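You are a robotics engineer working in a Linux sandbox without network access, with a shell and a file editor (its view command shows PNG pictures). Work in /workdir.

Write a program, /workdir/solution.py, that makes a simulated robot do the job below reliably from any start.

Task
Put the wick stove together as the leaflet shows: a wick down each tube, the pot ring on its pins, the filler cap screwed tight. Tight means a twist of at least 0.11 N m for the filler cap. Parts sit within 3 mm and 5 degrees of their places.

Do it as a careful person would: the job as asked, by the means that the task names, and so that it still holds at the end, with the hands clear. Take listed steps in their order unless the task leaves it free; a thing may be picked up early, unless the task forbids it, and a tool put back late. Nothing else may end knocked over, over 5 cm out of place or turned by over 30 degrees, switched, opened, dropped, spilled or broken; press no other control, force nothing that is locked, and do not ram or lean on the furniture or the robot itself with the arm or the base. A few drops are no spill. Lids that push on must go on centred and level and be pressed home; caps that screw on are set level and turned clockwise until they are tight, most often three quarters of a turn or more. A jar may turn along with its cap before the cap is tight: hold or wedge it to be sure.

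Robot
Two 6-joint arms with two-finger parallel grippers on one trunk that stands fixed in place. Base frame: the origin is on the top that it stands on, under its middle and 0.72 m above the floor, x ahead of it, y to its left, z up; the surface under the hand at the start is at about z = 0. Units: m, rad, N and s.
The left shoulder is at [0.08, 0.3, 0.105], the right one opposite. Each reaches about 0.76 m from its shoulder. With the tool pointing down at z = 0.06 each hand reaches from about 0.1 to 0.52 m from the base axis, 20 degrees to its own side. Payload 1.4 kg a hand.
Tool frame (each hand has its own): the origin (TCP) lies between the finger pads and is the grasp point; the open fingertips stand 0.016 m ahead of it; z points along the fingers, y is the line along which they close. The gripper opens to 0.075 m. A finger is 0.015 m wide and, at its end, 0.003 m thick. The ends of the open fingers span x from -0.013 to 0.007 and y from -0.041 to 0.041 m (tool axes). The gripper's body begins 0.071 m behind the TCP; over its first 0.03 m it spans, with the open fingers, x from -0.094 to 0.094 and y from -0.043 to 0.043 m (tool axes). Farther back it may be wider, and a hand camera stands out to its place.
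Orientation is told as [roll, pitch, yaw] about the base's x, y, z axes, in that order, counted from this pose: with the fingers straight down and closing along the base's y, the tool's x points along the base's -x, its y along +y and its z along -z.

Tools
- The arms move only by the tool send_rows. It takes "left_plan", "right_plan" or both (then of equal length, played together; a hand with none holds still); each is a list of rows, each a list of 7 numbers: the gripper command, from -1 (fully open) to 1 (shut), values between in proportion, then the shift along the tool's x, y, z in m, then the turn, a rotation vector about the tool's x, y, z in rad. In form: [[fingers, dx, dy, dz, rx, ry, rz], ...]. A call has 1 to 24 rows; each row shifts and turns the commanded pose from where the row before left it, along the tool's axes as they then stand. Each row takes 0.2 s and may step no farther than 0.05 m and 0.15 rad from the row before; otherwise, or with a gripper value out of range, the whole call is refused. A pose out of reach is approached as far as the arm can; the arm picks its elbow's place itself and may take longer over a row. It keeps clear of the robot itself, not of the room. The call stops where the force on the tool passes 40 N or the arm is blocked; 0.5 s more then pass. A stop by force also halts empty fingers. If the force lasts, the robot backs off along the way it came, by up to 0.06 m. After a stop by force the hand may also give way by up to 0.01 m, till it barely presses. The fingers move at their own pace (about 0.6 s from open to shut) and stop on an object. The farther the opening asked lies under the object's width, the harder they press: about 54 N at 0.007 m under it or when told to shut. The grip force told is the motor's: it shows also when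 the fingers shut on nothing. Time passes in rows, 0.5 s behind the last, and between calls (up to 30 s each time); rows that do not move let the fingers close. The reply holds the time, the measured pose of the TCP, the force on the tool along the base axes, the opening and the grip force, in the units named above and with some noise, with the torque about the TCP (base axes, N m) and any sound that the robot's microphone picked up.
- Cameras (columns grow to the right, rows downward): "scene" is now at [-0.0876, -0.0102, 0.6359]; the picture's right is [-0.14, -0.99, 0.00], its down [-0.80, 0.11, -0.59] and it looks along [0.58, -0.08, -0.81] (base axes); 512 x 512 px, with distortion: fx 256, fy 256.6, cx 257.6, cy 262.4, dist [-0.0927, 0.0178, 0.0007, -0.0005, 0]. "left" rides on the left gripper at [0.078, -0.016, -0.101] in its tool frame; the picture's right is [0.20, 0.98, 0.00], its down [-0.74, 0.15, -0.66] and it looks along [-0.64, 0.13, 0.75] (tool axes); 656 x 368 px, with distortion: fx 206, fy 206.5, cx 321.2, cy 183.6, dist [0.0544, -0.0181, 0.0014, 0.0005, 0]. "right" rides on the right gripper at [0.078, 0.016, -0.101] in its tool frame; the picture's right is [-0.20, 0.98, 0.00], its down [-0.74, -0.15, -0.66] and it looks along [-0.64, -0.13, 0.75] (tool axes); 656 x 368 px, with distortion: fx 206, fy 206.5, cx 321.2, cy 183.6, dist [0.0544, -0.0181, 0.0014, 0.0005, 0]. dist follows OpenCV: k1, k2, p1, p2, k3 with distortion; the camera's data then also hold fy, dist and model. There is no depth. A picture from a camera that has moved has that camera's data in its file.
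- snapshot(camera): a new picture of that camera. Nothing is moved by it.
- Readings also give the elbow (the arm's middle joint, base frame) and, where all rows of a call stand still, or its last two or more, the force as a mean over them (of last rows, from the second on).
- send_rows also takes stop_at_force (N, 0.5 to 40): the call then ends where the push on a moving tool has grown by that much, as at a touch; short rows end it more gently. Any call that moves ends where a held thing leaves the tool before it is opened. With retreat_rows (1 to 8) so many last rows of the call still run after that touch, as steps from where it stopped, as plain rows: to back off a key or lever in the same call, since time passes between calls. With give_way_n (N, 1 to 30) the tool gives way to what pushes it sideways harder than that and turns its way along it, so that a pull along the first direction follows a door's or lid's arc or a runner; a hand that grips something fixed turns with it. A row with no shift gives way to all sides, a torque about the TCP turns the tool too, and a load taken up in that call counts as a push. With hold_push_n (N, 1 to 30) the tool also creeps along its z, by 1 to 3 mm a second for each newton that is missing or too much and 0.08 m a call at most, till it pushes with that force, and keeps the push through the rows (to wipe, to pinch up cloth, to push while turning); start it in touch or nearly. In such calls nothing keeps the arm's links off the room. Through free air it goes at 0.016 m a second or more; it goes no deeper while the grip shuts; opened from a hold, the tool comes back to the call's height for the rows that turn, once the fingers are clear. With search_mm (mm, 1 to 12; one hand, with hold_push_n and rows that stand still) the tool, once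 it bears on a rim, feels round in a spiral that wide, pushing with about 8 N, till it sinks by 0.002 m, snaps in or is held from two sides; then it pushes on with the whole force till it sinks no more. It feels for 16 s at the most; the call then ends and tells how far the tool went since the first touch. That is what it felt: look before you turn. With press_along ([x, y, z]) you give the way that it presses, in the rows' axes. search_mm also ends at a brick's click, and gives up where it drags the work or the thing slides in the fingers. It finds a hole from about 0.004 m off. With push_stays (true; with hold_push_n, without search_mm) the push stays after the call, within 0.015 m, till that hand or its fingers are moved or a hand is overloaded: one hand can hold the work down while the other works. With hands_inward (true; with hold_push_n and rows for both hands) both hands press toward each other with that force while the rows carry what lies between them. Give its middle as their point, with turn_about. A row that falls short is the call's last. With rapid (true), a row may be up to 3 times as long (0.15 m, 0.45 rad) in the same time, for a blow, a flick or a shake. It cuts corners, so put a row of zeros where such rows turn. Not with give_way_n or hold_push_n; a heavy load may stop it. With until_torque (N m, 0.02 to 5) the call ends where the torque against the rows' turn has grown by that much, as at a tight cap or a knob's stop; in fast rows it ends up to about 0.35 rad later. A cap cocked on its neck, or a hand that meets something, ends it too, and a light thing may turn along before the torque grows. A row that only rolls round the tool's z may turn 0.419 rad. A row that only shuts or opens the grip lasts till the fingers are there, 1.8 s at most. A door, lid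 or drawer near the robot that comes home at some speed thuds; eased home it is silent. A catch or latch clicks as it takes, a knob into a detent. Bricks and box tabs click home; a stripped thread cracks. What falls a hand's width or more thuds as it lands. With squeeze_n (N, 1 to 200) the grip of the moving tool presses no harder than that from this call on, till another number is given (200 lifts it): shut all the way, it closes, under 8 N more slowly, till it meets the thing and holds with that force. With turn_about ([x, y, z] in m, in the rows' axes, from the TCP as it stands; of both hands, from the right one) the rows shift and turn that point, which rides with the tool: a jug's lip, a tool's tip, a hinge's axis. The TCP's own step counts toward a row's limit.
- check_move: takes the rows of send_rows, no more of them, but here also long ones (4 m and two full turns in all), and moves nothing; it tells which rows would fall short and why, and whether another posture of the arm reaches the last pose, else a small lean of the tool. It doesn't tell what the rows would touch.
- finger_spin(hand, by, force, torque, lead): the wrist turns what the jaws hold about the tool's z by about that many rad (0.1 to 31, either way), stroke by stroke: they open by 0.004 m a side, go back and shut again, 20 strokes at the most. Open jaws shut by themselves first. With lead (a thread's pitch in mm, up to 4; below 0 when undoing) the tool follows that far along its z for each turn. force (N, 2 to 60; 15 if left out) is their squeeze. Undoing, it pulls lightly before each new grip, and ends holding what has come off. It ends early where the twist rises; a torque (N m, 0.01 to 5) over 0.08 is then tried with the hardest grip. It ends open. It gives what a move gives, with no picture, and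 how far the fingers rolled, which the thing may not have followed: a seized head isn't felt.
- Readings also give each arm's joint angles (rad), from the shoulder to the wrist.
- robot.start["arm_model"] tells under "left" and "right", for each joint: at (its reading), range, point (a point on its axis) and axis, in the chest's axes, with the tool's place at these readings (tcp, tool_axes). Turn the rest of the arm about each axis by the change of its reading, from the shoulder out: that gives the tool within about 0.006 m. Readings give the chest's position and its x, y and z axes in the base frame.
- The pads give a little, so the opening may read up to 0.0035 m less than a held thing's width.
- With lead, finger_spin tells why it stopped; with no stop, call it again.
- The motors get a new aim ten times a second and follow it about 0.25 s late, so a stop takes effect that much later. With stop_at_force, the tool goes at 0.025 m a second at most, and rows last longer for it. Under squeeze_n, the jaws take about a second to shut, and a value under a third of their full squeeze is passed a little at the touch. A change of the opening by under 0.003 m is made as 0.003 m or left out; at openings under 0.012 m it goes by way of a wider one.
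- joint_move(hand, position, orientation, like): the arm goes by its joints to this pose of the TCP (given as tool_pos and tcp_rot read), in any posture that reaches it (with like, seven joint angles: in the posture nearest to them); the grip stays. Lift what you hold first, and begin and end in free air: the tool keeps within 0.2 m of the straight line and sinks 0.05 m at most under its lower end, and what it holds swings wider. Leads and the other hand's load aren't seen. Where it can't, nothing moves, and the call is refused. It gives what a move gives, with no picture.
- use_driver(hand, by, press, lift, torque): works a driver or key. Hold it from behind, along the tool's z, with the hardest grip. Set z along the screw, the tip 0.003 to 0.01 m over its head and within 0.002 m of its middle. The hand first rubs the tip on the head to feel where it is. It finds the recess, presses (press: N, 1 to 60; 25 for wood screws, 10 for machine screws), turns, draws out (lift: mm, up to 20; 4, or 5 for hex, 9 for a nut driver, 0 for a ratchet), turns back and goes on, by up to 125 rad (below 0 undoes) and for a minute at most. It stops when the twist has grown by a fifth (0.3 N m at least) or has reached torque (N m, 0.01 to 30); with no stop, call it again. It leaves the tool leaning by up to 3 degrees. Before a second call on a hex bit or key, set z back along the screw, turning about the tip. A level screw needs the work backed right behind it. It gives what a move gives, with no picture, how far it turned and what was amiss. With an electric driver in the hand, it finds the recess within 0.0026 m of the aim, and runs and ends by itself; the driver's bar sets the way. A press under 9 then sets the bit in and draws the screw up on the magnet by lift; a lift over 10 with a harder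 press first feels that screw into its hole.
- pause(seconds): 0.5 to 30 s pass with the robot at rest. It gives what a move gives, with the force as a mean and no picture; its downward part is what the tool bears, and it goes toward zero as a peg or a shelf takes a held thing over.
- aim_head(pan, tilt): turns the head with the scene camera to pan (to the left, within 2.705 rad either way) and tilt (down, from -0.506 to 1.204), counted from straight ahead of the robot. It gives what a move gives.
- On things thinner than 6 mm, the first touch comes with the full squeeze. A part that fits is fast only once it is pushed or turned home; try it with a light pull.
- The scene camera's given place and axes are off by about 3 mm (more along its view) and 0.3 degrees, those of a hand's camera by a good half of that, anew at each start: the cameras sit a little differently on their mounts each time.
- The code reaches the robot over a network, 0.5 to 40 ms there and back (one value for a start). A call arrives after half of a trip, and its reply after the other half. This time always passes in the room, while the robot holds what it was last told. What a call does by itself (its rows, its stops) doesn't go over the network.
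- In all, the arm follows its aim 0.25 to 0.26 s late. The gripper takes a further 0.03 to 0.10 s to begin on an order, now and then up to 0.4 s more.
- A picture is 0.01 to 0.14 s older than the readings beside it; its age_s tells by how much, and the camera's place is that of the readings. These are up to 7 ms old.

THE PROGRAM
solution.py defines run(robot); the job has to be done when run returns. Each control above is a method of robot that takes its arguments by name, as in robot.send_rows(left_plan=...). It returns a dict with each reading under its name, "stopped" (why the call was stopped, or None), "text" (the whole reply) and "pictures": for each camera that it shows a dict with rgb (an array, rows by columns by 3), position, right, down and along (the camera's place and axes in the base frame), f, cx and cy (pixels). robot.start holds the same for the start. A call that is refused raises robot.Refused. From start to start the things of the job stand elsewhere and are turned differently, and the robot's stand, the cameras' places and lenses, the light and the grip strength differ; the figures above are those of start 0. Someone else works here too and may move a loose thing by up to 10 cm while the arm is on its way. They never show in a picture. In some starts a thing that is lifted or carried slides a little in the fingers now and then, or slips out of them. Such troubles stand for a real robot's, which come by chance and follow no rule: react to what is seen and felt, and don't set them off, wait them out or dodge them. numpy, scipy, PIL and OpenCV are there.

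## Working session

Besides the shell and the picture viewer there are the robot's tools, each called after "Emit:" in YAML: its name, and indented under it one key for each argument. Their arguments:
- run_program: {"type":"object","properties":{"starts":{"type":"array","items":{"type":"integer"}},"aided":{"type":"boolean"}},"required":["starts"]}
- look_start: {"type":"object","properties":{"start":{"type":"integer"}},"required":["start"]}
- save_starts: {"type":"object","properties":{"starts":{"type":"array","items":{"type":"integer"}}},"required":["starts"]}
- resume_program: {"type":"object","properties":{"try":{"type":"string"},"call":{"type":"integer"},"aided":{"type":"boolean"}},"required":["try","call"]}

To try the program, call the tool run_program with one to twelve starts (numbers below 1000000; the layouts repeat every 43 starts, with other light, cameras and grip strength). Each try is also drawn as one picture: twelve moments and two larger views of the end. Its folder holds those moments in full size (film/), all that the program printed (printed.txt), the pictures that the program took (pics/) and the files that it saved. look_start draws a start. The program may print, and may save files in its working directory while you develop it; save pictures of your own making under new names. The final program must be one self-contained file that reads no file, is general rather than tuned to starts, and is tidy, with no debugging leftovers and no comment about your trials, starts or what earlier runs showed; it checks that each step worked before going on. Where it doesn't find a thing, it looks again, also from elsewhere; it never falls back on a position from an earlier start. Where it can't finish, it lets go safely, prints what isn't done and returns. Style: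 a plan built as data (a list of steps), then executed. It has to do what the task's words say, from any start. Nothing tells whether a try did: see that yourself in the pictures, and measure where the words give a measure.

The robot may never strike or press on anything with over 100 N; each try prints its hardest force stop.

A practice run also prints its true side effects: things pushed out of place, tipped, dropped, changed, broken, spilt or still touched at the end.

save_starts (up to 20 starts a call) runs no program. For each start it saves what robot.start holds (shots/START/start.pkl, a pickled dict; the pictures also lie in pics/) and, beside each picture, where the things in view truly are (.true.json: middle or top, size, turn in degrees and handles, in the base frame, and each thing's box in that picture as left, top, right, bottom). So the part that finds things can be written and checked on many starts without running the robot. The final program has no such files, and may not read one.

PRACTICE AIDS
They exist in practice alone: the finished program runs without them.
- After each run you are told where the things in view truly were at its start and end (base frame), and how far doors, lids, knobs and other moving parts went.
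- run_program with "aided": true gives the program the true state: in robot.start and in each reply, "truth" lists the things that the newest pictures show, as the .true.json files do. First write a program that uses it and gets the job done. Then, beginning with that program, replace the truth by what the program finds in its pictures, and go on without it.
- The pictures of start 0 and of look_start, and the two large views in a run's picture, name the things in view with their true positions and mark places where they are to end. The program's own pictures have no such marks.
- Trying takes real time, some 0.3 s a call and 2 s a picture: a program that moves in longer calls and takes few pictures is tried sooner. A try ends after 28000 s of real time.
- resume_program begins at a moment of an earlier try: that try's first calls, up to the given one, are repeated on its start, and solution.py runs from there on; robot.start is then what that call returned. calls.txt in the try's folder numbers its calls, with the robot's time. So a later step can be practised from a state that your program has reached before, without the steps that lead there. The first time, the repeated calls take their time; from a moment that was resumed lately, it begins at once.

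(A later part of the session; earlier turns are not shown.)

```bash
cd /workdir; cat src/d_* src/g_* src/h_*
```

```text
# ======================================================================================
# The arms: kinematics and the room that they take up.
# ======================================================================================

SIDES = {"left": 1.0, "right": -1.0}
TOOL_DOWN = np.diag([-1.0, 1.0, -1.0])
JOINT_RANGE = np.array([[-2.583, 3.019], [-1.536, 2.059], [0.035, 3.054],
                        [-1.536, 1.536], [0.035, 3.107], [-2.059, 2.059]])
UPPER_ARM, FOREARM, WRIST_DROP = 0.264, np.array([0.245, 0.0, 0.06]), 0.074
TCP_FROM_WRIST = np.array([0.044, 0.0, 0.1663])
FULL_OPENING = 0.075


def arm_foot(side):
    return np.array([0.06, 0.3 * SIDES[side], 0.105])


def tool_axes(yaw, lean, roll=0.0):
    """Fingers leaning from straight down toward the heading yaw, rolled about their length."""
    return rot_z(yaw) @ rot_y(-lean) @ rot_z(roll) @ TOOL_DOWN


def links(side, joints):
    """The shoulder, elbow, forearm end and wrist, the six joints' axes, and the tool's pose."""
    sign = SIDES[side]
    plane = rot_z(-sign * joints[0])
    shoulder = arm_foot(side) + 0.02 * plane[:, 0]
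    elbow = shoulder + plane @ rot_y(joints[1]) @ (UPPER_ARM * UP)
    end = elbow + plane @ rot_y(joints[1] + joints[2] - np.pi / 2) @ FOREARM
    pitched = plane @ rot_y(joints[1] + joints[2] + joints[3] - np.pi)
    wrist = end - WRIST_DROP * pitched[:, 2]
    axes = pitched @ rot_x(sign * (joints[4] - np.pi / 2)) @ rot_z(sign * joints[5]) @ TOOL_DOWN
    joint_axes = np.array([-sign * UP, plane[:, 1], plane[:, 1], plane[:, 1],
                           sign * pitched[:, 0], -sign * axes[:, 2]])
    return np.array([shoulder, elbow, end, wrist]), joint_axes, pose_of(axes, wrist + axes @ TCP_FROM_WRIST)


def tool_at(side, joints):
    return links(side, joints)[2]


def joints_for(side, tool):
    """The joint angles that give a tool pose, or None where it is out of reach."""
    sign = SIDES[side]
    wrist = tool[:3, 3] - tool[:3, :3] @ TCP_FROM_WRIST - arm_foot(side)
    bearing = np.arctan2(wrist[1], wrist[0])
    rest = rot_z(-bearing) @ tool[:3, :3] @ TOOL_DOWN
    pitch = np.arctan2(rest[0, 2], rest[2, 2])
    out = np.hypot(wrist[0], wrist[1]) - 0.02 + WRIST_DROP * np.sin(pitch)
    up = wrist[2] + WRIST_DROP * np.cos(pitch)
    span = np.hypot(out, up)
    cosine = (UPPER_ARM ** 2 + span ** 2 - FOREARM @ FOREARM) / (2 * UPPER_ARM * span)
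    if abs(cosine) > 1:
        return None
    shoulder = np.arctan2(out, up) - np.arccos(cosine)
    rise = np.arctan2(up - UPPER_ARM * np.cos(shoulder), out - UPPER_ARM * np.sin(shoulder))
    elbow = np.arctan2(FOREARM[2], FOREARM[0]) - rise - shoulder + np.pi / 2
    return np.array([-sign * bearing, shoulder, elbow, pitch - shoulder - elbow + np.pi,
                     np.pi / 2 - sign * np.arcsin(np.clip(rest[1, 2], -1, 1)),
                     sign * np.arctan2(rest[1, 0], rest[1, 1])])


def joint_room(joints):
    """How far the nearest joint is from its end; below zero if it is past it."""
    return float(min((joints - JOINT_RANGE[:, 0]).min(), (JOINT_RANGE[:, 1] - joints).min()))


def finger_section(z):
    """A finger's span in the tool's x, and its thickness, at a place along the tool's z."""
    back = np.interp(z, [-0.07, -0.06, 0.012, 0.019], [-0.088, -0.07, -0.012, -0.005])
    front = np.interp(z, [-0.07, 0.012, 0.019], [0.009, 0.007, 0.004])
    return back, front, np.interp(z, [-0.052, -0.01, 0.019], [0.025, 0.007, 0.003])


def _finger_balls():
    balls = []
    for z in (0.0165, 0.012, 0.006, 0.0, -0.007, -0.014, -0.022, -0.031, -0.042, -0.056):
        back, front, thick = finger_section(z)
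        count = int(np.ceil((front - back - thick) / max(0.005, 0.7 * thick))) + 1
        balls += [(x, thick / 2, z, thick / 2) for x in np.linspace(back + thick / 2, front - thick / 2, count)]
    return np.array(balls)


def _palm_balls(side):
    balls = [(x, y, -0.08, 0.013) for x in np.linspace(-0.083, -0.003, 5) for y in (-0.032, -0.011, 0.011, 0.032)]
    balls += [(-0.044, 0, z, 0.035) for z in (-0.115, -0.14, -0.165, -0.19)]
    camera = np.array([0.086, -0.018 * SIDES[side], -0.11])
    balls += [(*(camera + share * (np.array([-0.012, 0, -0.125]) - camera)), 0.008) for share in (0.25, 0.4, 0.55, 0.7, 0.85)]
    return np.array(balls + [(*camera, 0.02)])


FINGER_CORNERS = np.array([(-0.0278, 0.0375, -0.012), (-0.0087, 0.0375, 0.0135), (-0.0023, 0.0375, 0.0165),
                           (0.0065, 0.0388, 0.0188), (0.0061, 0.0441, -0.008)])
OPEN_FINGERS = Outline([FINGER_CORNERS, FINGER_CORNERS * [1, -1, 1]])
FINGER_BALLS = _finger_balls()
PALM_BALLS = {side: _palm_balls(side) for side in SIDES}


def hand_balls(side, opening):
    """Balls (x, y, z, radius) that fill the fingers and the gripper's body, in the tool frame."""
    finger = FINGER_BALLS + [0, opening / 2, 0, 0]
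    return np.vstack([finger, finger * [1, -1, 1, 1], PALM_BALLS[side]])


def carry_balls(pose, balls):
    return np.c_[carry(pose, balls[:, :3]), balls[:, 3]]


def link_balls(side, joints):
    """Balls along the upper arm, and along the forearm and wrist."""
    (shoulder, elbow, end, wrist), joint_axes, _ = links(side, joints)
    share = np.linspace(0, 1, 7)[:, None]
    upper = np.c_[shoulder + share * (elbow - shoulder), [0.05, 0.04, 0.036, 0.036, 0.038, 0.045, 0.052]]
    knee = elbow + 0.06 * unit(np.cross(end - elbow, joint_axes[1]))
    fore = np.c_[knee + share * (end - knee), [0.05, 0.04, 0.034, 0.032, 0.032, 0.036, 0.042]]
    return upper, np.vstack([fore, np.r_[wrist + 0.055 * SIDES[side] * joint_axes[4], 0.038]])
# ======================================================================================
# Driving an arm. Poses and joints here are the true ones, as far as the belief knows them.
# ======================================================================================

FOOT_DOUBT = doubt(12, 0.6, 6, 0.3)
OFFSET_DOUBT = np.array([1.0, 0.6, 0.6, 3.0, 3.0, 3.5]) * DEG
PLAY_DOUBT = np.array([0.12, 0.08, 0.1, 0.2, 0.2, 0.2]) * DEG
ROW_SHIFT, ROW_TURN, ROWS_A_CALL, SHUT = 0.035, 0.12, 24, 1.0


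class Setback(Exception):
    """Something didn't go as meant; the step looks again and tries anew."""


def eased(count):
    """Shares of a way for its rows, so that it begins and ends slowly."""
    ramp = np.minimum(np.minimum(np.arange(count + 2), np.arange(count + 2)[::-1]) * 0.4 + 0.3, 1)
    return np.cumsum(ramp) / ramp.sum()


class Arm:
    def __init__(self, robot, belief, side):
        self.robot, self.belief, self.side = robot, belief, side
        self.errors = np.zeros(18)
        self.slot = belief.enrol(self, np.r_[FOOT_DOUBT, OFFSET_DOUBT, PLAY_DOUBT])
        self.read(robot.start)
        self.aim, self.fingers = self.told, -1.0
        self.partner = self.load = self.hold = None
        self.camera = Body(belief, self, inverse(self.told) @ Picture(robot.start["pictures"][side]).told, doubt(2, 0.25))

    def read(self, reply):
        axes = Rotation.from_euler("xyz", reply[f"{self.side}_tcp_rot"]).as_matrix() @ TOOL_DOWN
        self.told = pose_of(axes, reply[f"{self.side}_tool_pos"])
        self.motors = np.delete(reply[f"{self.side}_joint angles"], 2)
        self.opening = reply[f"{self.side}_gripper_width"]
        self.twist = reply[f"{self.side}_wrist_torque"][2]
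        self.correct(0.0)

    def correct(self, change):
        self.errors = self.errors + change
        self.foot = nudged(np.eye(4), self.errors[:6], arm_foot(self.side))
        self.offsets = self.errors[6:12] + self.errors[12:]
        self.joints = self.motors + self.offsets
        self.tool = self.tool_at(self.joints) @ inverse(tool_at(self.side, self.motors)) @ self.told

    def frame(self):
        return self.tool

    def sway(self, at):
        (shoulder, elbow, end, wrist), axes, _ = links(self.side, self.joints)
        pivots = carry(self.foot, [arm_foot(self.side), shoulder, elbow, end, wrist, wrist])
        by_joints = np.c_[np.cross(axes, at - pivots), axes].T
        slopes = np.zeros((6, len(self.belief.spread)))
        slopes[:, self.slot] = np.c_[lever(at - pivots[0]), by_joints, by_joints]
        return slopes

    def pinch(self):
        return carry(self.tool, self.hold.grip.ahead * UP)

    def tool_at(self, joints):
        return self.foot @ tool_at(self.side, joints)

    def joints_for(self, tool, room=0.02):
        """The joints for a tool pose, or None unless they all keep that much room."""
        joints = joints_for(self.side, inverse(self.foot) @ tool)
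        return joints if joints is not None and self.room(joints) > room else None

    def room(self, joints):
        return joint_room(joints - self.offsets)

    def limb_balls(self, joints):
        return [carry_balls(self.foot, balls) for balls in link_balls(self.side, joints)]

    def balls(self, joints=None, opening=None):
        joints, tool = (self.joints, self.tool) if joints is None else (joints, self.tool_at(joints))
        return np.vstack([carry_balls(tool, hand_balls(self.side, opening or self.opening)), *self.limb_balls(joints)])

    def send(self, aims, **options):
        """Leads the commanded pose through the aims, a row for each."""
        for first in range(0, len(aims), ROWS_A_CALL):
            rows, begin, before = [], self.aim, self.motors
            for aim in aims[first:first + ROWS_A_CALL]:
                step = inverse(self.aim) @ aim
                rows.append([float(value) for value in (self.fingers, *step[:3, 3], *rot_vector(step[:3, :3]))])
                self.aim = aim
            try:
                reply = self.robot.send_rows(**{f"{self.side}_plan": rows}, **options)
            except self.robot.Refused as refusal:
                self.aim = begin
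                raise Setback(f"the {self.side} arm refused: {refusal}")
            self.read(reply)
            self.partner.read(reply)
            self.moved(np.abs(self.motors - before).max())
            if reply["stopped"]:
                self.aim = self.told
                return reply["stopped"]
            if "out of reach" in reply["text"] or length(gap(self.aim, self.told)[:3]) > 0.03:
                self.aim = self.told
                raise Setback(f"the {self.side} arm fell short")
        return None

    def moved(self, travel):
        keep = 0.92 * np.exp(-travel / 0.4)
        doubts = np.r_[min(travel, 1) * 0.02 * np.r_[FOOT_DOUBT, OFFSET_DOUBT], np.sqrt(1 - keep ** 2) * PLAY_DOUBT]
        self.belief.loosen(self.slot, np.diag(doubts), np.r_[np.ones(12), np.full(6, keep)])
        self.correct(np.r_[np.zeros(12), (keep - 1) * self.errors[12:]])

    def must(self, stopped):
        if stopped:
            raise Setback(f"the {self.side} arm stopped: {stopped}")

    def follow(self, path):
        """Goes along straight lines in joint space."""
        aims, start = [], joints_for(self.side, self.aim)
        for end in np.array(path) - self.offsets:
            poses = [tool_at(self.side, joints) for joints in np.linspace(start, end, 9)]
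            steps = np.array([gap(*pair) for pair in zip(poses, poses[1:])])
            count = 8 * max(np.linalg.norm(steps[:, :3], axis=1).max() / ROW_SHIFT,
                            np.linalg.norm(steps[:, 3:], axis=1).max() / ROW_TURN)
            aims += [tool_at(self.side, start + share * (end - start)) for share in eased(int(np.ceil(count)))]
            start = end
        self.must(self.send(aims + aims[-1:]))

    def aim_for(self, tool):
        """The command for a tool pose nearby, allowing for how the arm now trails its command."""
        joints = self.joints_for(tool, room=0.0)
        if joints is None:
            raise Setback(f"a pose is out of the {self.side} arm's reach")
        return nudged(self.aim, gap(self.told, tool_at(self.side, joints - self.offsets)))

    def glide(self, tool, pace=0.012):
        step = gap(self.aim, self.aim_for(tool))
        aims = [nudged(self.aim, share * step) for share in eased(int(max(length(step[:3]) / pace, length(step[3:]) / (5 * pace))))]
        self.must(self.send(aims + aims[-1:]))

    def settle(self, tool, within, point=(0, 0, 0)):
        """Takes up what the soft joints leave, till a point of the tool is that near its place."""
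        for _ in range(4):
            miss = carry(tool, point) - carry(self.tool, point)
            if length(gap(self.tool, tool)[3:]) > 1.2 * DEG:
                self.glide(tool)
            elif length(miss * [1, 1, 0.5]) > within:
                self.glide(shifted(self.tool, 0.8 * miss))

    def orbit(self, centre, angle, row, **options):
        """Turns the hand about the upright line through a point, by about so much in each row."""
        angles = np.linspace(0, angle, 2 + int(abs(angle) / row))[1:]
        aims = [self.aim_for(turned(self.tool, share * UP, centre)) for share in angles]
        return self.send(aims + aims[-1:], **options)

    def grips(self):
        """Whether the shut fingers stand as far apart as what they are to hold."""
        return max(0.0005, self.hold.grip.width - 0.0045) < self.opening < self.hold.grip.width + 0.003

    def open(self, opening):
        self.fingers = 1 - 2 * min(opening / FULL_OPENING, 1)
        self.send([self.aim] * 2)

    def shut(self, squeeze):
        self.fingers = SHUT
        self.send([self.aim] * 4, squeeze_n=squeeze)
# ======================================================================================
# The bench: all that is known of the scene, and the looks that keep it up to date.
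# ======================================================================================

LEAST_EXTENT, SHADE_OF_FINGERS = 12, 0.012
SHIFTED, UNSETTLED, PUSHED = doubt(10, 6, 4), doubt(1.5, 3, 5), doubt(8, 0, 0, 5)
SLID_IN_HAND = np.array([0.003, 0.0003, 0.004, 1.5 * DEG, 8 * DEG, 1.5 * DEG])


class Bench:
    def __init__(self, robot):
        self.robot, self.belief = robot, Belief()
        self.arms = [Arm(robot, self.belief, side) for side in SIDES]
        self.arms[0].partner, self.arms[1].partner = self.arms[::-1]
        self.head = Body(self.belief, None, Picture(robot.start["pictures"]["scene"]).told, doubt(3.5, 0.35))
        self.board, self.stove = Thing(self.belief, "board", BOARD), Thing(self.belief, "stove", STOVE)
        self.parts = [Thing(self.belief, name, kind.shape, kind)
                      for name, kind in KINDS.items() for _ in range(len(TUBE_PLACES) if name == "wick" else 1)]
        self.searching = True

    def things(self, but=()):
        return [thing for thing in (self.stove, self.board, *self.parts) if thing.known and thing not in but]

    def solids(self, but=(), extra=()):
        return Solids([(thing.frame(), thing.shape.solids) for thing in self.things(but)]
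                      + [(np.eye(4), ROBOT_STAND[1:]), *extra])

    def screen(self, camera, things):
        """A test for the points of some things that the arms or other things hide from a camera."""
        eye, solids = camera.frame()[:3, 3], self.solids(things)
        balls = np.vstack([arm.balls() for arm in self.arms])
        balls = balls[np.linalg.norm(balls[:, :3] - eye, axis=1) > balls[:, 3] + 0.015] + [0, 0, 0, 0.0015]
        pinches = [thing.parent.pinch() for thing in things if thing.held()]

        def hides(points):
            shaded = [np.linalg.norm(points - pinch, axis=1) < SHADE_OF_FINGERS for pinch in pinches]
            return np.any([solids.hide(eye, points, 0.0015), balls_hide(balls, eye, points), *shaded], axis=0)
        return hides

    def shoot(self, camera):
        name = "scene" if camera is self.head else camera.parent.side
        return Picture(self.robot.snapshot(camera=name)["pictures"][name])

    def sight_fingers(self, picture, arm):
        """Learns from the open fingers how the hand's camera sits on its mount."""
        slopes = arm.sway(arm.tool[:3, 3]) - arm.camera.sway(arm.tool[:3, 3])
        match = fit(picture, arm.camera.frame(), OPEN_FINGERS, arm.tool, self.belief.spread_of(slopes), None)
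        if match and match.score > 0.55:
            self.belief.learn(slopes, match)

    def sight(self, picture, camera, thing, slack=None):
        """Matches a thing and learns from it: True if it is there, False if not, None if it is out of sight.

        With a slack, the thing may have moved by about that much since it was last seen."""
        view, frame, hides = camera.frame(), thing.frame(), self.screen(camera, [thing])
        slopes = thing.sway(frame[:3, 3]) - camera.sway(frame[:3, 3])
        match = fit(picture, view, thing.shape, frame, self.belief.spread_of(slopes), hides)
        if match is None or match.extent < LEAST_EXTENT:
            return None
        if slack is not None:
            own = slopes[:, thing.slot] @ thing.leeway(slack)
            moved = fit(picture, view, thing.shape, frame, self.belief.spread_of(slopes) + own @ own.T, hides)
            if is_clear(moved) and moved.score > match.score + 0.08 and moved.evidence > match.evidence + 2:
                thing.loosen(slack)
                match = moved
        if not is_fair(match):
            return False
        self.belief.learn(slopes, match)
        return True

    def look(self, camera):
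        """Takes a picture and learns from the fingers, the stove and the board in it."""
        picture = self.shoot(camera)
        if camera is not self.head and camera.parent.opening > FULL_OPENING - 0.0004:
            self.sight_fingers(picture, camera.parent)
        self.stove.loosen(doubt(0.1, 0, 0, 0.05))
        self.sight(picture, camera, self.stove, PUSHED)
        self.sight(picture, camera, self.board)
        return picture

    def sees(self, camera, part):
        if part.held():
            slack = SLID_IN_HAND if part.parent is camera.parent else None
        else:
            slack = UNSETTLED if part.parent is self.stove or part.shape is WICK else SHIFTED
        return self.sight(self.look(camera), camera, part, slack)


class Look:
    """A picture that is kept for a search, with its camera's pose as seen from the board."""

    def __init__(self, bench, camera, picture, sought):
        self.picture, self.board, self.close = picture, bench.board, camera is not bench.head
        self.from_board = inverse(bench.board.frame()) @ camera.frame()
        slopes = bench.board.sway(np.zeros(3)) - camera.sway(np.zeros(3))
        self.spread = slopes @ bench.belief.spread @ slopes.T
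        self.hides = bench.screen(camera, sought)
        self.leads = {}

    @property
    def view(self):
        return self.board.frame() @ self.from_board

    def shows(self, points):
        near = np.linalg.norm(points - self.view[:3, 3], axis=1) < (0.43 if self.close else np.inf)
        return near & ~np.isnan(self.picture.pixels(self.view, points)[:, 0]) & ~self.hides(points)
```

```bash
cd /workdir; cat src/i_* 
```

```text
# ======================================================================================
# Planning: free ways for the arms, places to look from, and holds on the parts.
# ======================================================================================

TRAVEL_MARGIN, LOADED_MARGIN, LIMB_MARGIN = 0.014, 0.022, 0.008
OVER_LOOSE_PARTS, LEAST_REACH = 0.115, 0.05


def ball_clearance(balls, others):
    squares = (balls[:, :3] ** 2).sum(axis=1)[:, None] + (others[:, :3] ** 2).sum(axis=1) - 2 * balls[:, :3] @ others[:, :3].T
    return (np.sqrt(np.maximum(squares, 0)) - balls[:, 3:] - others[:, 3]).min(initial=1.0)


class Room:
    """What one arm has to keep clear of. Unless told otherwise, that includes the other arm as it stands."""

    def __init__(self, bench, arm, but=(), balls=None, extra=()):
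        fixed = [(bench.board.frame(), SURROUNDINGS), (np.eye(4), ROBOT_STAND[:1]), *extra]
        self.arm, self.solids = arm, bench.solids([arm.load, *but], fixed)
        self.balls = (arm.partner.balls() if balls is None else balls) + [0, 0, 0, LIMB_MARGIN]
        self.floor = OVER_LOOSE_PARTS if bench.searching else -1.0

    def clearances(self, joints, opening=None, load=None):
        """From the things, from those that aren't found yet, from the arm's own upper part, and from the other arm."""
        arm, tool = self.arm, self.arm.tool_at(joints)
        hand = carry_balls(tool, hand_balls(arm.side, opening or arm.opening))
        if load:
            hand = np.r_[hand, np.insert(carry(tool @ load.pose, load.shape.hull), 3, 0.001, axis=1)]
        upper, fore = arm.limb_balls(joints)
        balls = np.r_[hand, np.r_[upper[3:], fore] + [0, 0, 0, LIMB_MARGIN]]
        reach = length((carry(tool, -TCP_FROM_WRIST) - arm_foot(arm.side))[:2])
        return np.array([(self.solids.distance(balls[:, :3]) - balls[:, 3]).min(), (hand[:, 2] - hand[:, 3]).min() - self.floor,
                         min(ball_clearance(hand, upper), reach - LEAST_REACH), ball_clearance(balls, self.balls)])

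    def clearance(self, joints, opening=None, load=None):
        return self.clearances(joints, opening, load).min()


class Route:
    """Ways in joint space that keep a margin. Where an end has less, the margin grows with the distance from it."""

    def __init__(self, room, goal, growth):
        self.room, self.arm, self.goal, self.growth = room, room.arm, goal, growth
        self.ends = [(self.arm.tool_at(joints), room.clearances(joints, load=self.arm.load) - 0.002)
                     for joints in (self.arm.joints, goal)]

    def spare(self, joints):
        tool, margins = self.arm.tool_at(joints), LOADED_MARGIN if self.arm.load else TRAVEL_MARGIN
        for end, clearances in self.ends:
            away = length(end[:3, 3] - tool[:3, 3]) + 0.05 * length(end[:3, :3] - tool[:3, :3])
            margins = np.minimum(margins, clearances + self.growth * max(away - 0.05, 0))
        return (self.room.clearances(joints, load=self.arm.load) - margins).min()

    def is_free(self, start, end):
        speed = np.abs(end - start) @ [0.55, 0.55, 0.5, 0.3, 0.25, 0.2] + 1e-9
        share = 0.0
        while True:
            spare = self.spare(start + min(share, 1) * (end - start))
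            if spare < 0 or share >= 1:
                return spare >= 0
            share += (spare + 0.009) / speed

    def corners(self):
        """Two random trees grow till they meet, and the way through them is cut short. None if they don't meet."""
        start, goal = self.arm.joints, self.goal
        if self.is_free(start, goal):
            return [goal]
        trees = [[[start]], [[goal]]]
        for turn in range(900):
            grown, met = trees[turn % 2], trees[1 - turn % 2]
            aim = start + RANDOM.random() * (goal - start) + RANDOM.normal(size=6) * RANDOM.uniform(0.1, 0.7)
            branch = min(grown, key=lambda way: length(way[-1] - aim))
            tip = branch[-1] + (aim - branch[-1]) * min(1, RANDOM.uniform(0.15, 0.8) / length(aim - branch[-1]))
            if self.arm.room(tip) < 0.03 or not self.is_free(tip, branch[-1]):
                continue
            grown.append(branch + [tip])
            other = min(met, key=lambda way: length(way[-1] - tip))
            if self.is_free(tip, other[-1]):
                way = grown[-1] + other[::-1]
                return self.cut_short(way[::-1] if turn % 2 else way)
        return None

    def cut_short(self, way):
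        for _ in range(2):
            way = [joints for pair in zip(way, way[1:]) for joints in np.linspace(*pair, 3, endpoint=False)] + way[-1:]
            short, at = way[:1], 0
            while at < len(way) - 1:
                at = next((to for to in range(len(way) - 1, at + 1, -1) if self.is_free(way[at], way[to])), at + 1)
                short.append(way[at])
            way = short[::-1]
        return way[1:]


def lift_out(room):
    """Takes a hand that is in a tight place, or low among things not yet found, straight up as far as that helps."""
    arm, way = room.arm, []
    for height in np.arange(0, 0.15, 0.015):
        joints = arm.joints_for(shifted(arm.tool, height * UP), 0.0)
        if joints is None or (way and way[-1][0] < min(way[0][0], 0) - 0.006):
            break
        things, unfound, _, partner = np.minimum(room.clearances(joints, load=arm.load), 0.004)
        way.append((min(things, partner), unfound, -height))
    height = -max(way, default=(0, 0, 0))[2]
    if height:
        arm.glide(shifted(arm.tool, height * UP), 0.02)


def travel(bench, arm, joints, may_clear_way=True):
    """Takes an arm to a posture. If there is no way, the other arm is parked first."""
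    if joints is None:
        raise Setback(f"the {arm.side} arm has no place to go to")
    if length(joints - arm.joints) < 0.005:
        return
    room = Room(bench, arm)
    lift_out(room)
    for growth in (0.25, 0.05) if room.clearance(joints, load=arm.load) > -0.003 else ():
        corners = Route(room, joints, growth).corners()
        if corners:
            return arm.follow(corners)
    if not may_clear_way or arm.partner.load:
        raise Setback(f"the {arm.side} arm has no free way")
    park(bench, arm.partner, False)
    travel(bench, arm, joints, False)


def park(bench, arm, may_clear_way=True):
    travel(bench, arm, arm.joints_for(pose_of(tool_axes(0, 0.45), arm_foot(arm.side) + [0.29, 0, 0.115])), may_clear_way)


def bearing_from(arm, point):
    dx, dy, _ = point - arm_foot(arm.side)
    return np.arctan2(dy, dx)


def in_view(camera, points):
    """Which points lie well within a hand camera's picture."""
    x, y, z = carry(inverse(camera), points).T
    return (np.abs(x) < 1.25 * z) & (np.abs(y) < 0.8 * z)


def viewpoint(bench, room, points, near, unlike=(), but=(), stay=False):
    """A cost, and joints from which an arm's camera sees the points, not along the directions in unlike."""
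    arm, solids, centre = room.arm, bench.solids(but), points.mean(axis=0)
    posts = Solids([(bench.stove.frame(), [tube(0, 0.014, 0.05, 0.195, at=place) for place in POST_PLACES])])
    points = points[:: max(1, len(points) // 24)]

    def cost_of(joints):
        if joints is None or room.clearance(joints) < 0.025:
            return np.inf
        tool = arm.tool_at(joints)
        camera = tool @ arm.camera.pose
        eye, ray = camera[:3, 3], unit(centre - camera[:3, 3])
        screens = np.r_[carry_balls(tool, hand_balls(arm.side, arm.opening)[:-6]), room.balls]
        seen = in_view(camera, points) & ~balls_hide(screens, eye, points) & ~solids.hide(eye, points, 0.005)
        behind = eye + 2.5 * (points - eye)
        busy = balls_hide(room.balls, eye, behind) | (posts.entry(eye, behind) < 1)
        alike = max([0.3] + [unit(ray * [1, 1, 0]) @ unit(other * [1, 1, 0]) for other in unlike])
        return (4 * (1 - seen.mean()) + busy.mean() + max(length(centre - eye) / near, 1) + 2 * alike + abs(ray[2] + 0.65)
                + 0.15 * length(joints - arm.joints))

    choices = [(cost_of(arm.joints) - 0.4, arm.joints)] if stay else []
    for _ in range(4000):
        axes = tool_axes(bearing_from(arm, centre) + RANDOM.uniform(-1.4, 1.4), RANDOM.uniform(-0.2, 1.3), RANDOM.uniform(-1.9, 1.9))
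        ray = axes @ arm.camera.pose[:3, :3] @ unit([RANDOM.uniform(-0.8, 0.8), RANDOM.uniform(-0.55, -0.1), 1])
        eye = centre - near * RANDOM.uniform(1, 1.9) * ray
        joints = arm.joints_for(pose_of(axes, eye - axes @ arm.camera.pose[:3, 3]), 0.06)
        cost = cost_of(joints)
        if cost < np.inf:
            choices.append((cost, joints))
        if len(choices) == 80:
            break
    return min(choices, key=lambda choice: choice[0], default=(np.inf, None))


Hold = namedtuple("Hold", "pose grip cost")
Stance = namedtuple("Stance", "cost tool")
NO_STANCE = Stance(np.inf, None)
NATURAL_LEAN = 22 * DEG
NO_BALLS = np.zeros((0, 4))


def holds_on(arm, part):
    """The tool poses, in the part's frame, at which the open hand can take it."""
    for grip in part.kind.grips:
        balls = hand_balls(arm.side, grip.opening)
        for lean in grip.leans:
            axes = tool_axes(0, lean)
            pose = pose_of(rot_z(grip.spin)) @ pose_of(axes, grip.point - grip.ahead * axes[:, 2])
            if (part.shape.body.distance(carry(pose, balls[:, :3])) - balls[:, 3]).min() > 0.002:
                yield Hold(pose, grip, grip.cost + 0.5 * abs(wrapped(lean - NATURAL_LEAN)))


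def way_out(tool):
    """Upward, as nearly as the flats of the fingers allow."""
    return unit(UP - tool[:3, 1] * tool[2, 1])


def above(tool, height):
    return shifted(tool, height * way_out(tool))


def best_stance(room, frame, shape, hold, rise, lifted=0.0):
    """The best tool pose for a hold on a part at a frame, among those that the part's symmetry allows.

    The hand's camera should see the part on the way down, when it is still lifted that much."""
    best, arm = NO_STANCE, room.arm
    sights = carry(shifted(frame, lifted * UP), shape.hull[::1 + len(shape.hull) // 24])
    heights = np.linspace(0, rise, 2 + int(rise / 0.035))
    for spin in np.linspace(0, 2 * np.pi, shape.folds or 30, endpoint=False):
        tool = frame @ pose_of(rot_z(spin)) @ hold.pose
        if abs(tool[2, 1]) > 0.75:
            continue
        ways = [arm.joints_for(above(tool, height), 0.05) for height in (0, rise)]
        if any(joints is None for joints in ways):
            continue
        cost = (0.06 / min(min(map(arm.room, ways)), 0.35) + 0.1 * abs(ways[0][5]) + 0.3 * abs(ways[0][4] - np.pi / 2)
                + 3 * max(length((tool[:3, 3] - arm_foot(arm.side))[:2]) - 0.42, 0))
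        if cost < best.cost:
            cost += 1.5 * room.solids.hide(carry(above(tool, 0.7 * rise), arm.camera.pose[:3, 3]), sights, 0.003).mean()
        for height in heights:
            joints = arm.joints_for(above(tool, height)) if cost < best.cost else None
            clearance = -1 if joints is None else room.clearance(joints, hold.grip.opening)
            cost += 0.012 / len(heights) / min(clearance, 0.025) if clearance > 0.0005 else np.inf
        if cost < best.cost:
            best = Stance(cost, tool)
    return best
```

```bash
cd /workdir; cat src/k_*
```

```text
# ======================================================================================
# Choosing how a part is moved: straight to its seat, or by way of a free place on the board.
# ======================================================================================

Move = namedtuple("Move", "cost arm hold taking setting")
NO_MOVE = Move(np.inf, None, None, None, None)
SWEEP_STEP, LONGEST_STROKE = 6 * DEG, 91 * DEG


def seat_of(bench, step, height=0.0):
    return bench.stove.frame() @ pose_of(None, step.seat + height * UP)


def rise_over(shape, frame, tool):
    return max(0.048, carry(frame, shape.hull)[:, 2].max() - tool[2, 3] + 0.04)


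def widest_sweep(room, frame, hold):
    """The tool pose at which the longest free clockwise stroke about a frame's axis begins, and its angle."""
    best, run = (None, 0.0), 0
    tools = [frame @ pose_of(rot_z(spin)) @ hold.pose for spin in np.arange(0, 2 * np.pi, SWEEP_STEP)]
    free = [all(joints is not None and room.clearance(joints, hold.grip.opening) > 0.005
                for joints in (room.arm.joints_for(above(tool, height), 0.1) for height in (0, 0.05))) for tool in tools]
    for tool, is_free in zip(tools * 2, free * 2):
        run = run + 1 if is_free else 0
        if best[1] < (run - 1) * SWEEP_STEP <= LONGEST_STROKE:
            best = tool, (run - 1) * SWEEP_STEP
    return best


def setting_stance(room, bench, part, step, hold):
    seat = seat_of(bench, step, step.release)
    if not step.twist:
        return best_stance(room, seat, part.shape, hold, step.rise - step.release, step.entry)
    tool, sweep = widest_sweep(room, seat, hold)
    return Stance(LONGEST_STROKE / sweep, tool) if sweep > LONGEST_STROKE / 4 else NO_STANCE


def taking_stance(room, frame, shape, hold):
    return best_stance(room, frame, shape, hold, rise_over(shape, frame, frame @ hold.pose))


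def seatings(bench, part, step):
    """The arms and holds, best first, with which a part can be put on its seat."""
    moves = []
    for arm in bench.arms:
        room = Room(bench, arm, [part], NO_BALLS)
        for hold in holds_on(arm, part):
            setting = setting_stance(room, bench, part, step, hold)
            if setting.cost < np.inf:
                moves.append(Move(hold.cost + setting.cost, arm, hold, None, setting.tool))
    return sorted(moves, key=lambda move: move.cost)


def best_move(bench, part, frame, moves):
    """The best of the seatings that can also take the part at a frame."""
    best, rooms = NO_MOVE, {arm: Room(bench, arm, [part], NO_BALLS) for arm in bench.arms}
    for move in moves:
        if move.cost + 0.6 < best.cost:
            taking = taking_stance(rooms[move.arm], frame, part.shape, move.hold)
            if move.cost + taking.cost < best.cost:
                best = move._replace(cost=move.cost + taking.cost, taking=taking.tool)
    return best


def places_aside(bench, part):
    """Frames in which a part would rest steadily on a free place of the board."""
    others = bench.solids([part, bench.board], [(bench.board.frame(), BOARD.solids[1:-1])])
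    spots = carry(bench.board.frame(), grid(*[(part.shape.size - half, half - part.shape.size) for half in BOARD_HALF], 0.035))
    spots = spots[others.distance(spots + 0.01 * UP) > part.shape.size + 0.015]
    upright = [axes for axes in part.kind.rests if axes[2, 2] > 0.999][:1]
    lying = tipped(90, 12) if any(abs(axes[2, 2]) < 0.001 for axes in part.kind.rests) else []
    return [resting(part.shape, axes, spot) for rests, count in ((upright, 30), (lying, 8))
            for axes in rests for spot in RANDOM.permutation(spots)[:count]]


def best_detour(bench, part, takings, moves):
    """The move, by one of the takings, to a free place from which the part is best brought on to its seat."""
    best, rooms = NO_MOVE, {arm: Room(bench, arm, [part], NO_BALLS) for arm in bench.arms}
    for frame in places_aside(bench, part):
        stances = [(move, best_stance(rooms[move.arm], shifted(frame, 0.001 * UP), part.shape, move.hold, 0.05)) for move in takings]
        move, stance = min(stances, key=lambda pair: pair[0].cost + pair[1].cost, default=(NO_MOVE, NO_STANCE))
        cost = move.cost + stance.cost + 0.3 * tilt_of(frame)
        if cost + 1.5 < best.cost:
            cost += min(best_move(bench, part, frame, moves).cost, 20)
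            if cost < best.cost:
                best = move._replace(cost=cost, setting=stance.tool)
    return best


def takings_of(bench, part):
    """The best few ways in which either hand can take a part where it is."""
    moves = []
    for arm in bench.arms:
        room = Room(bench, arm, [part], NO_BALLS)
        for hold in holds_on(arm, part):
            taking = taking_stance(room, part.frame(), part.shape, hold)
            if taking.cost < np.inf:
                moves.append(Move(hold.grip.cost + taking.cost, arm, hold, taking.tool, None))
    return sorted(moves, key=lambda move: move.cost)[:6]


# ======================================================================================
# Skills: taking a part, seating it, screwing it on.
# ======================================================================================

GUIDING_DEPTH, MOST_BLUR, MOST_TURNING, HARDEST_GRIP = 0.018, 0.0016, 8 * np.pi, 200


def post_watch(bench, part, step, move, unlike=()):
    """Takes the other hand clear of a move, to where it sees the part come down on its seat from across the first one's view."""
    arm, seat, hull = move.arm, seat_of(bench, step), part.shape.hull
    tools = [above(move.setting, height) for height in np.linspace(0, step.rise - step.release, 3)]
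    tools += [above(move.taking, height) for height in (0, 0.05) if move.taking is not None]
    balls = np.vstack([arm.balls()] + [arm.balls(joints) for joints in map(arm.joints_for, tools) if joints is not None])
    column = tube(0, np.linalg.norm(hull[:, :2], axis=1).max() + 0.005, 0, step.rise + hull[:, 2].max())
    points = carry(shifted(seat, (step.entry + 0.008) * UP), hull[hull[:, 2] < 0.02])
    own_view = points.mean(axis=0) - (move.setting @ arm.camera.pose)[:3, 3]
    _, joints = viewpoint(bench, Room(bench, arm.partner, (), balls, [(seat, [column])]), points, 0.16 + part.shape.size / 2,
                          [own_view, -own_view, *unlike], [part], stay=not unlike)
    travel(bench, arm.partner, joints)


def grip(bench, arm, part, grasp, squeeze):
    """Shuts the fingers on a part, with the tool at a pose in the part's frame."""
    arm.settle(part.frame() @ grasp, 0.001)
    arm.shut(squeeze)
    if not arm.grips():
        let_go(bench, arm)
        raise Setback(f"the fingers missed the {part.name}")


def centre_between_pads(bench, arm, part, grasp):
    """Learns that the gripped faces of a part lie flat between the fingers."""
    pinch = arm.hold.grip.ahead * UP
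    held = part.pose @ grasp
    slopes = np.zeros((6, len(bench.belief.spread)))
    slopes[:, part.slot] = lever(pinch - part.pose[:3, 3])
    step = np.r_[pinch - carry(held, pinch), -rot_vector(held[:3, :3])]
    bench.belief.insist(slopes, step, np.array([1, 0.0002, 1, 1 * DEG, 1, 1 * DEG]))


def reach_for(bench, arm, part, hold, tool):
    """Brings the open fingers down round a part, looking on the way. Gives the tool pose in the part's frame."""
    rise, grasp = rise_over(part.shape, part.frame(), tool), inverse(part.frame()) @ tool
    arm.hold = hold
    arm.open(hold.grip.opening)
    travel(bench, arm, arm.joints_for(above(tool, rise)))
    for height in (0.6 * rise, 0.0):
        if bench.sees(arm.camera, part) is False or length(gap(tool, part.frame() @ grasp)[:3]) > 0.008:
            raise Setback(f"the {part.name} isn't where it was")
        arm.glide(above(part.frame() @ grasp, height))
    return grasp


def take(bench, part, move):
    arm, rise = move.arm, rise_over(part.shape, part.frame(), move.taking)
    grasp = reach_for(bench, arm, part, move.hold, move.taking)
    grip(bench, arm, part, grasp, part.kind.squeeze)
    arm.load = part
    part.ride(arm)
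    part.loosen(doubt(1, 1))
    centre_between_pads(bench, arm, part, grasp)
    arm.glide(above(arm.tool, rise))
    part.loosen(0.15 * SLID_IN_HAND)
    bench.sees(arm.camera, part)


def release(bench, arm):
    if arm.load:
        arm.load.ride(bench.stove)
    arm.load = None
    arm.open(arm.hold.grip.opening)


def let_go(bench, arm):
    release(bench, arm)
    arm.glide(above(arm.tool, 0.045))


def tool_for(part, frame, like):
    """The tool pose that puts a held part at a frame, spun about its axis to be most like a given one."""
    axes = frame[:3, :3].T @ like[:3, :3] @ part.pose[:3, :3]
    spin = np.arctan2(axes[1, 0] - axes[0, 1], axes[0, 0] + axes[1, 1])
    if part.shape.folds:
        spin -= wrapped(spin, 2 * np.pi / part.shape.folds)
    return frame @ pose_of(rot_z(spin)) @ inverse(part.pose)


def hold_now(arm):
    return arm.hold._replace(pose=inverse(arm.load.pose))


def lay_down(bench, arm, setting):
    """Puts what a hand holds on the board, with the tool at about a pose."""
    part = arm.load
    frame = setting @ inverse(arm.hold.pose)
    park(bench, arm.partner)
    travel(bench, arm, arm.joints_for(above(tool_for(part, frame, setting), 0.05)))
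    for height in (0.012, -0.002):
        bench.sees(arm.camera, part)
        arm.glide(above(tool_for(part, frame, setting), height), 0.006)
    let_go(bench, arm)
    part.put(bench.board, part.frame(), doubt(3, 4))


def put_aside(bench, arm, moves=()):
    arm.hold = hold_now(arm)
    move = best_detour(bench, arm.load, [Move(0, arm, arm.hold, None, None)], moves)
    if move.arm is None:
        raise Setback(f"there is no place to put the {arm.load.name} down")
    lay_down(bench, arm, move.setting)


def off_seat(bench, part, step):
    """How far the part is from its seat: sideways, upward, and in tilt."""
    pose = inverse(seat_of(bench, step)) @ part.frame()
    return length(pose[:2, 3]), pose[2, 3], tilt_of(pose)


def blur_of(bench, part):
    """How uncertain it is where over the stove a part's origin lies."""
    origin = part.frame()[:3, 3]
    return np.sqrt(np.linalg.eigvalsh(bench.belief.spread_of(part.sway(origin) - bench.stove.sway(origin))[:2, :2])[-1])


def watch(bench, part, step, move):
    """Looks at a held part with both hands. The free one goes on to other places till the part's pose is certain."""
    arm, rays = move.arm, []
    part.loosen(doubt(0.1, 0.2))
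    seen = arm.grips() and any([bench.sees(hand.camera, part) for hand in (arm, arm.partner)])
    while arm.grips() and len(rays) < 3 and not (seen and blur_of(bench, part) < MOST_BLUR):
        rays.append(part.middle() - arm.partner.camera.frame()[:3, 3])
        post_watch(bench, part, step, move, rays)
        seen = any([seen] + [bench.sees(hand.camera, part) for hand in (arm.partner, arm)])
    if not seen:
        raise Setback(f"the {part.name} isn't to be seen in the hand")


def set_down(bench, part, step, move):
    """Lowers a held part into its seat, lining it up by both hands' cameras."""
    arm, move = move.arm, move._replace(taking=None)

    def tool_at_height(height):
        return tool_for(part, seat_of(bench, step, height), move.setting)

    def line_up():
        for _ in range(4):
            watch(bench, part, step, move)
            if off_seat(bench, part, step)[0] < 0.001:
                return
            arm.settle(tool_at_height(step.entry + 0.004), 0.0006, part.pose[:3, 3])

    def goes_in():
        for height in ([step.entry - 0.012] if step.entry > GUIDING_DEPTH else []) + [step.release]:
            arm.glide(tool_at_height(height or -0.002), 0.005)
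            if 0.001 < off_seat(bench, part, step)[1] - height < 0.007:
                arm.glide(tool_at_height(height or -0.002), 0.005)
            if off_seat(bench, part, step)[1] > height + 0.003:
                return off_seat(bench, part, step)[1] < step.entry - GUIDING_DEPTH
        return True

    travel(bench, arm, arm.joints_for(tool_at_height(step.rise)))
    post_watch(bench, part, step, move)
    part.loosen(0.1 * SLID_IN_HAND)
    heights = [height for height in (step.entry + 0.06, step.entry + 0.025) if height < step.rise - 0.015]
    for height in heights + [step.entry + 0.009, step.entry + 0.004]:
        watch(bench, part, step, move)
        arm.glide(tool_at_height(height), 0.008)
    for _ in range(3):
        line_up()
        free = arm.aim
        if goes_in():
            return
        arm.send([shifted(free, 0.003 * UP)] * 3)
        part.loosen(SLID_IN_HAND)
    raise Setback(f"the {part.name} doesn't go into its seat")


def tighten(arm, neck, room_to_turn, unloaded, twist):
    """Turns on in small steps. Tells if the hand has felt so much more than the twist that friction can't explain it."""
    felt = [0.0]
    while len(felt) * 2.5 * DEG < room_to_turn and felt[-1] < 3 * twist:
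        arm.must(arm.orbit(neck, -2.5 * DEG, 1.3 * DEG))
        felt.append(arm.twist - unloaded)
    print(f"twist on the cap: {max(felt):.2f} N m")
    return felt[-1] >= 3 * twist


def stroke(bench, arm, step, sweep):
    """Turns the gripped cap clockwise with a light push. Tells how far it went, and whether a twist ended it."""
    begin = arm.tool
    arm.glide(shifted(arm.tool, -0.003 * UP))
    stopped = arm.orbit(seat_of(bench, step)[:3, 3], -sweep, 4.5 * DEG, until_torque=1.4 * step.twist)
    return -gap(begin, arm.tool)[5], bool(stopped)


def free_sweep(bench, arm, cap, step):
    return widest_sweep(Room(bench, arm, [cap]), seat_of(bench, step, step.release), arm.hold)[1]


def start_thread(bench, arm, cap, step):
    park(bench, arm.partner)
    done, stopped = stroke(bench, arm, step, free_sweep(bench, arm, cap, step))
    if stopped:
        arm.orbit(seat_of(bench, step)[:3, 3], done + 0.1, 4.5 * DEG)
        raise Setback("the cap is cocked on its thread")


def sight_on_thread(bench, arm, cap, step):
    height = np.clip(off_seat(bench, cap, step)[1], 0, step.release)
    cap.put(bench.stove, seat_of(bench, step, height), doubt(0.5, 1, 1, 0))
    if bench.sees(arm.camera, cap) is False:
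        raise Setback("the cap isn't on its neck")


def screw_tight(bench, cap, step):
    """Turns a cap that stands on its thread clockwise, stroke by stroke, till it is tight."""
    move = min(seatings(bench, cap, step), key=lambda move: move.cost, default=NO_MOVE)
    if move.arm is None:
        raise Setback("no hand can turn the cap")
    arm, grasp = move.arm, inverse(seat_of(bench, step, step.release)) @ move.setting
    park(bench, arm.partner)
    sight_on_thread(bench, arm, cap, step)
    reach_for(bench, arm, cap, move.hold, cap.frame() @ grasp)
    sweep = free_sweep(bench, arm, cap, step)
    for _ in range(int(MOST_TURNING / sweep)):
        unloaded, neck = arm.twist, seat_of(bench, step)[:3, 3]
        grip(bench, arm, cap, grasp, HARDEST_GRIP)
        begin = arm.tool
        done, stopped = stroke(bench, arm, step, sweep)
        if stopped and tighten(arm, neck, sweep - done, unloaded, step.twist):
            return let_go(bench, arm)
        release(bench, arm)
        arm.must(arm.orbit(neck, -gap(begin, arm.tool)[5], 6 * DEG))
        sight_on_thread(bench, arm, cap, step)
    raise Setback("the cap doesn't get tight")
```

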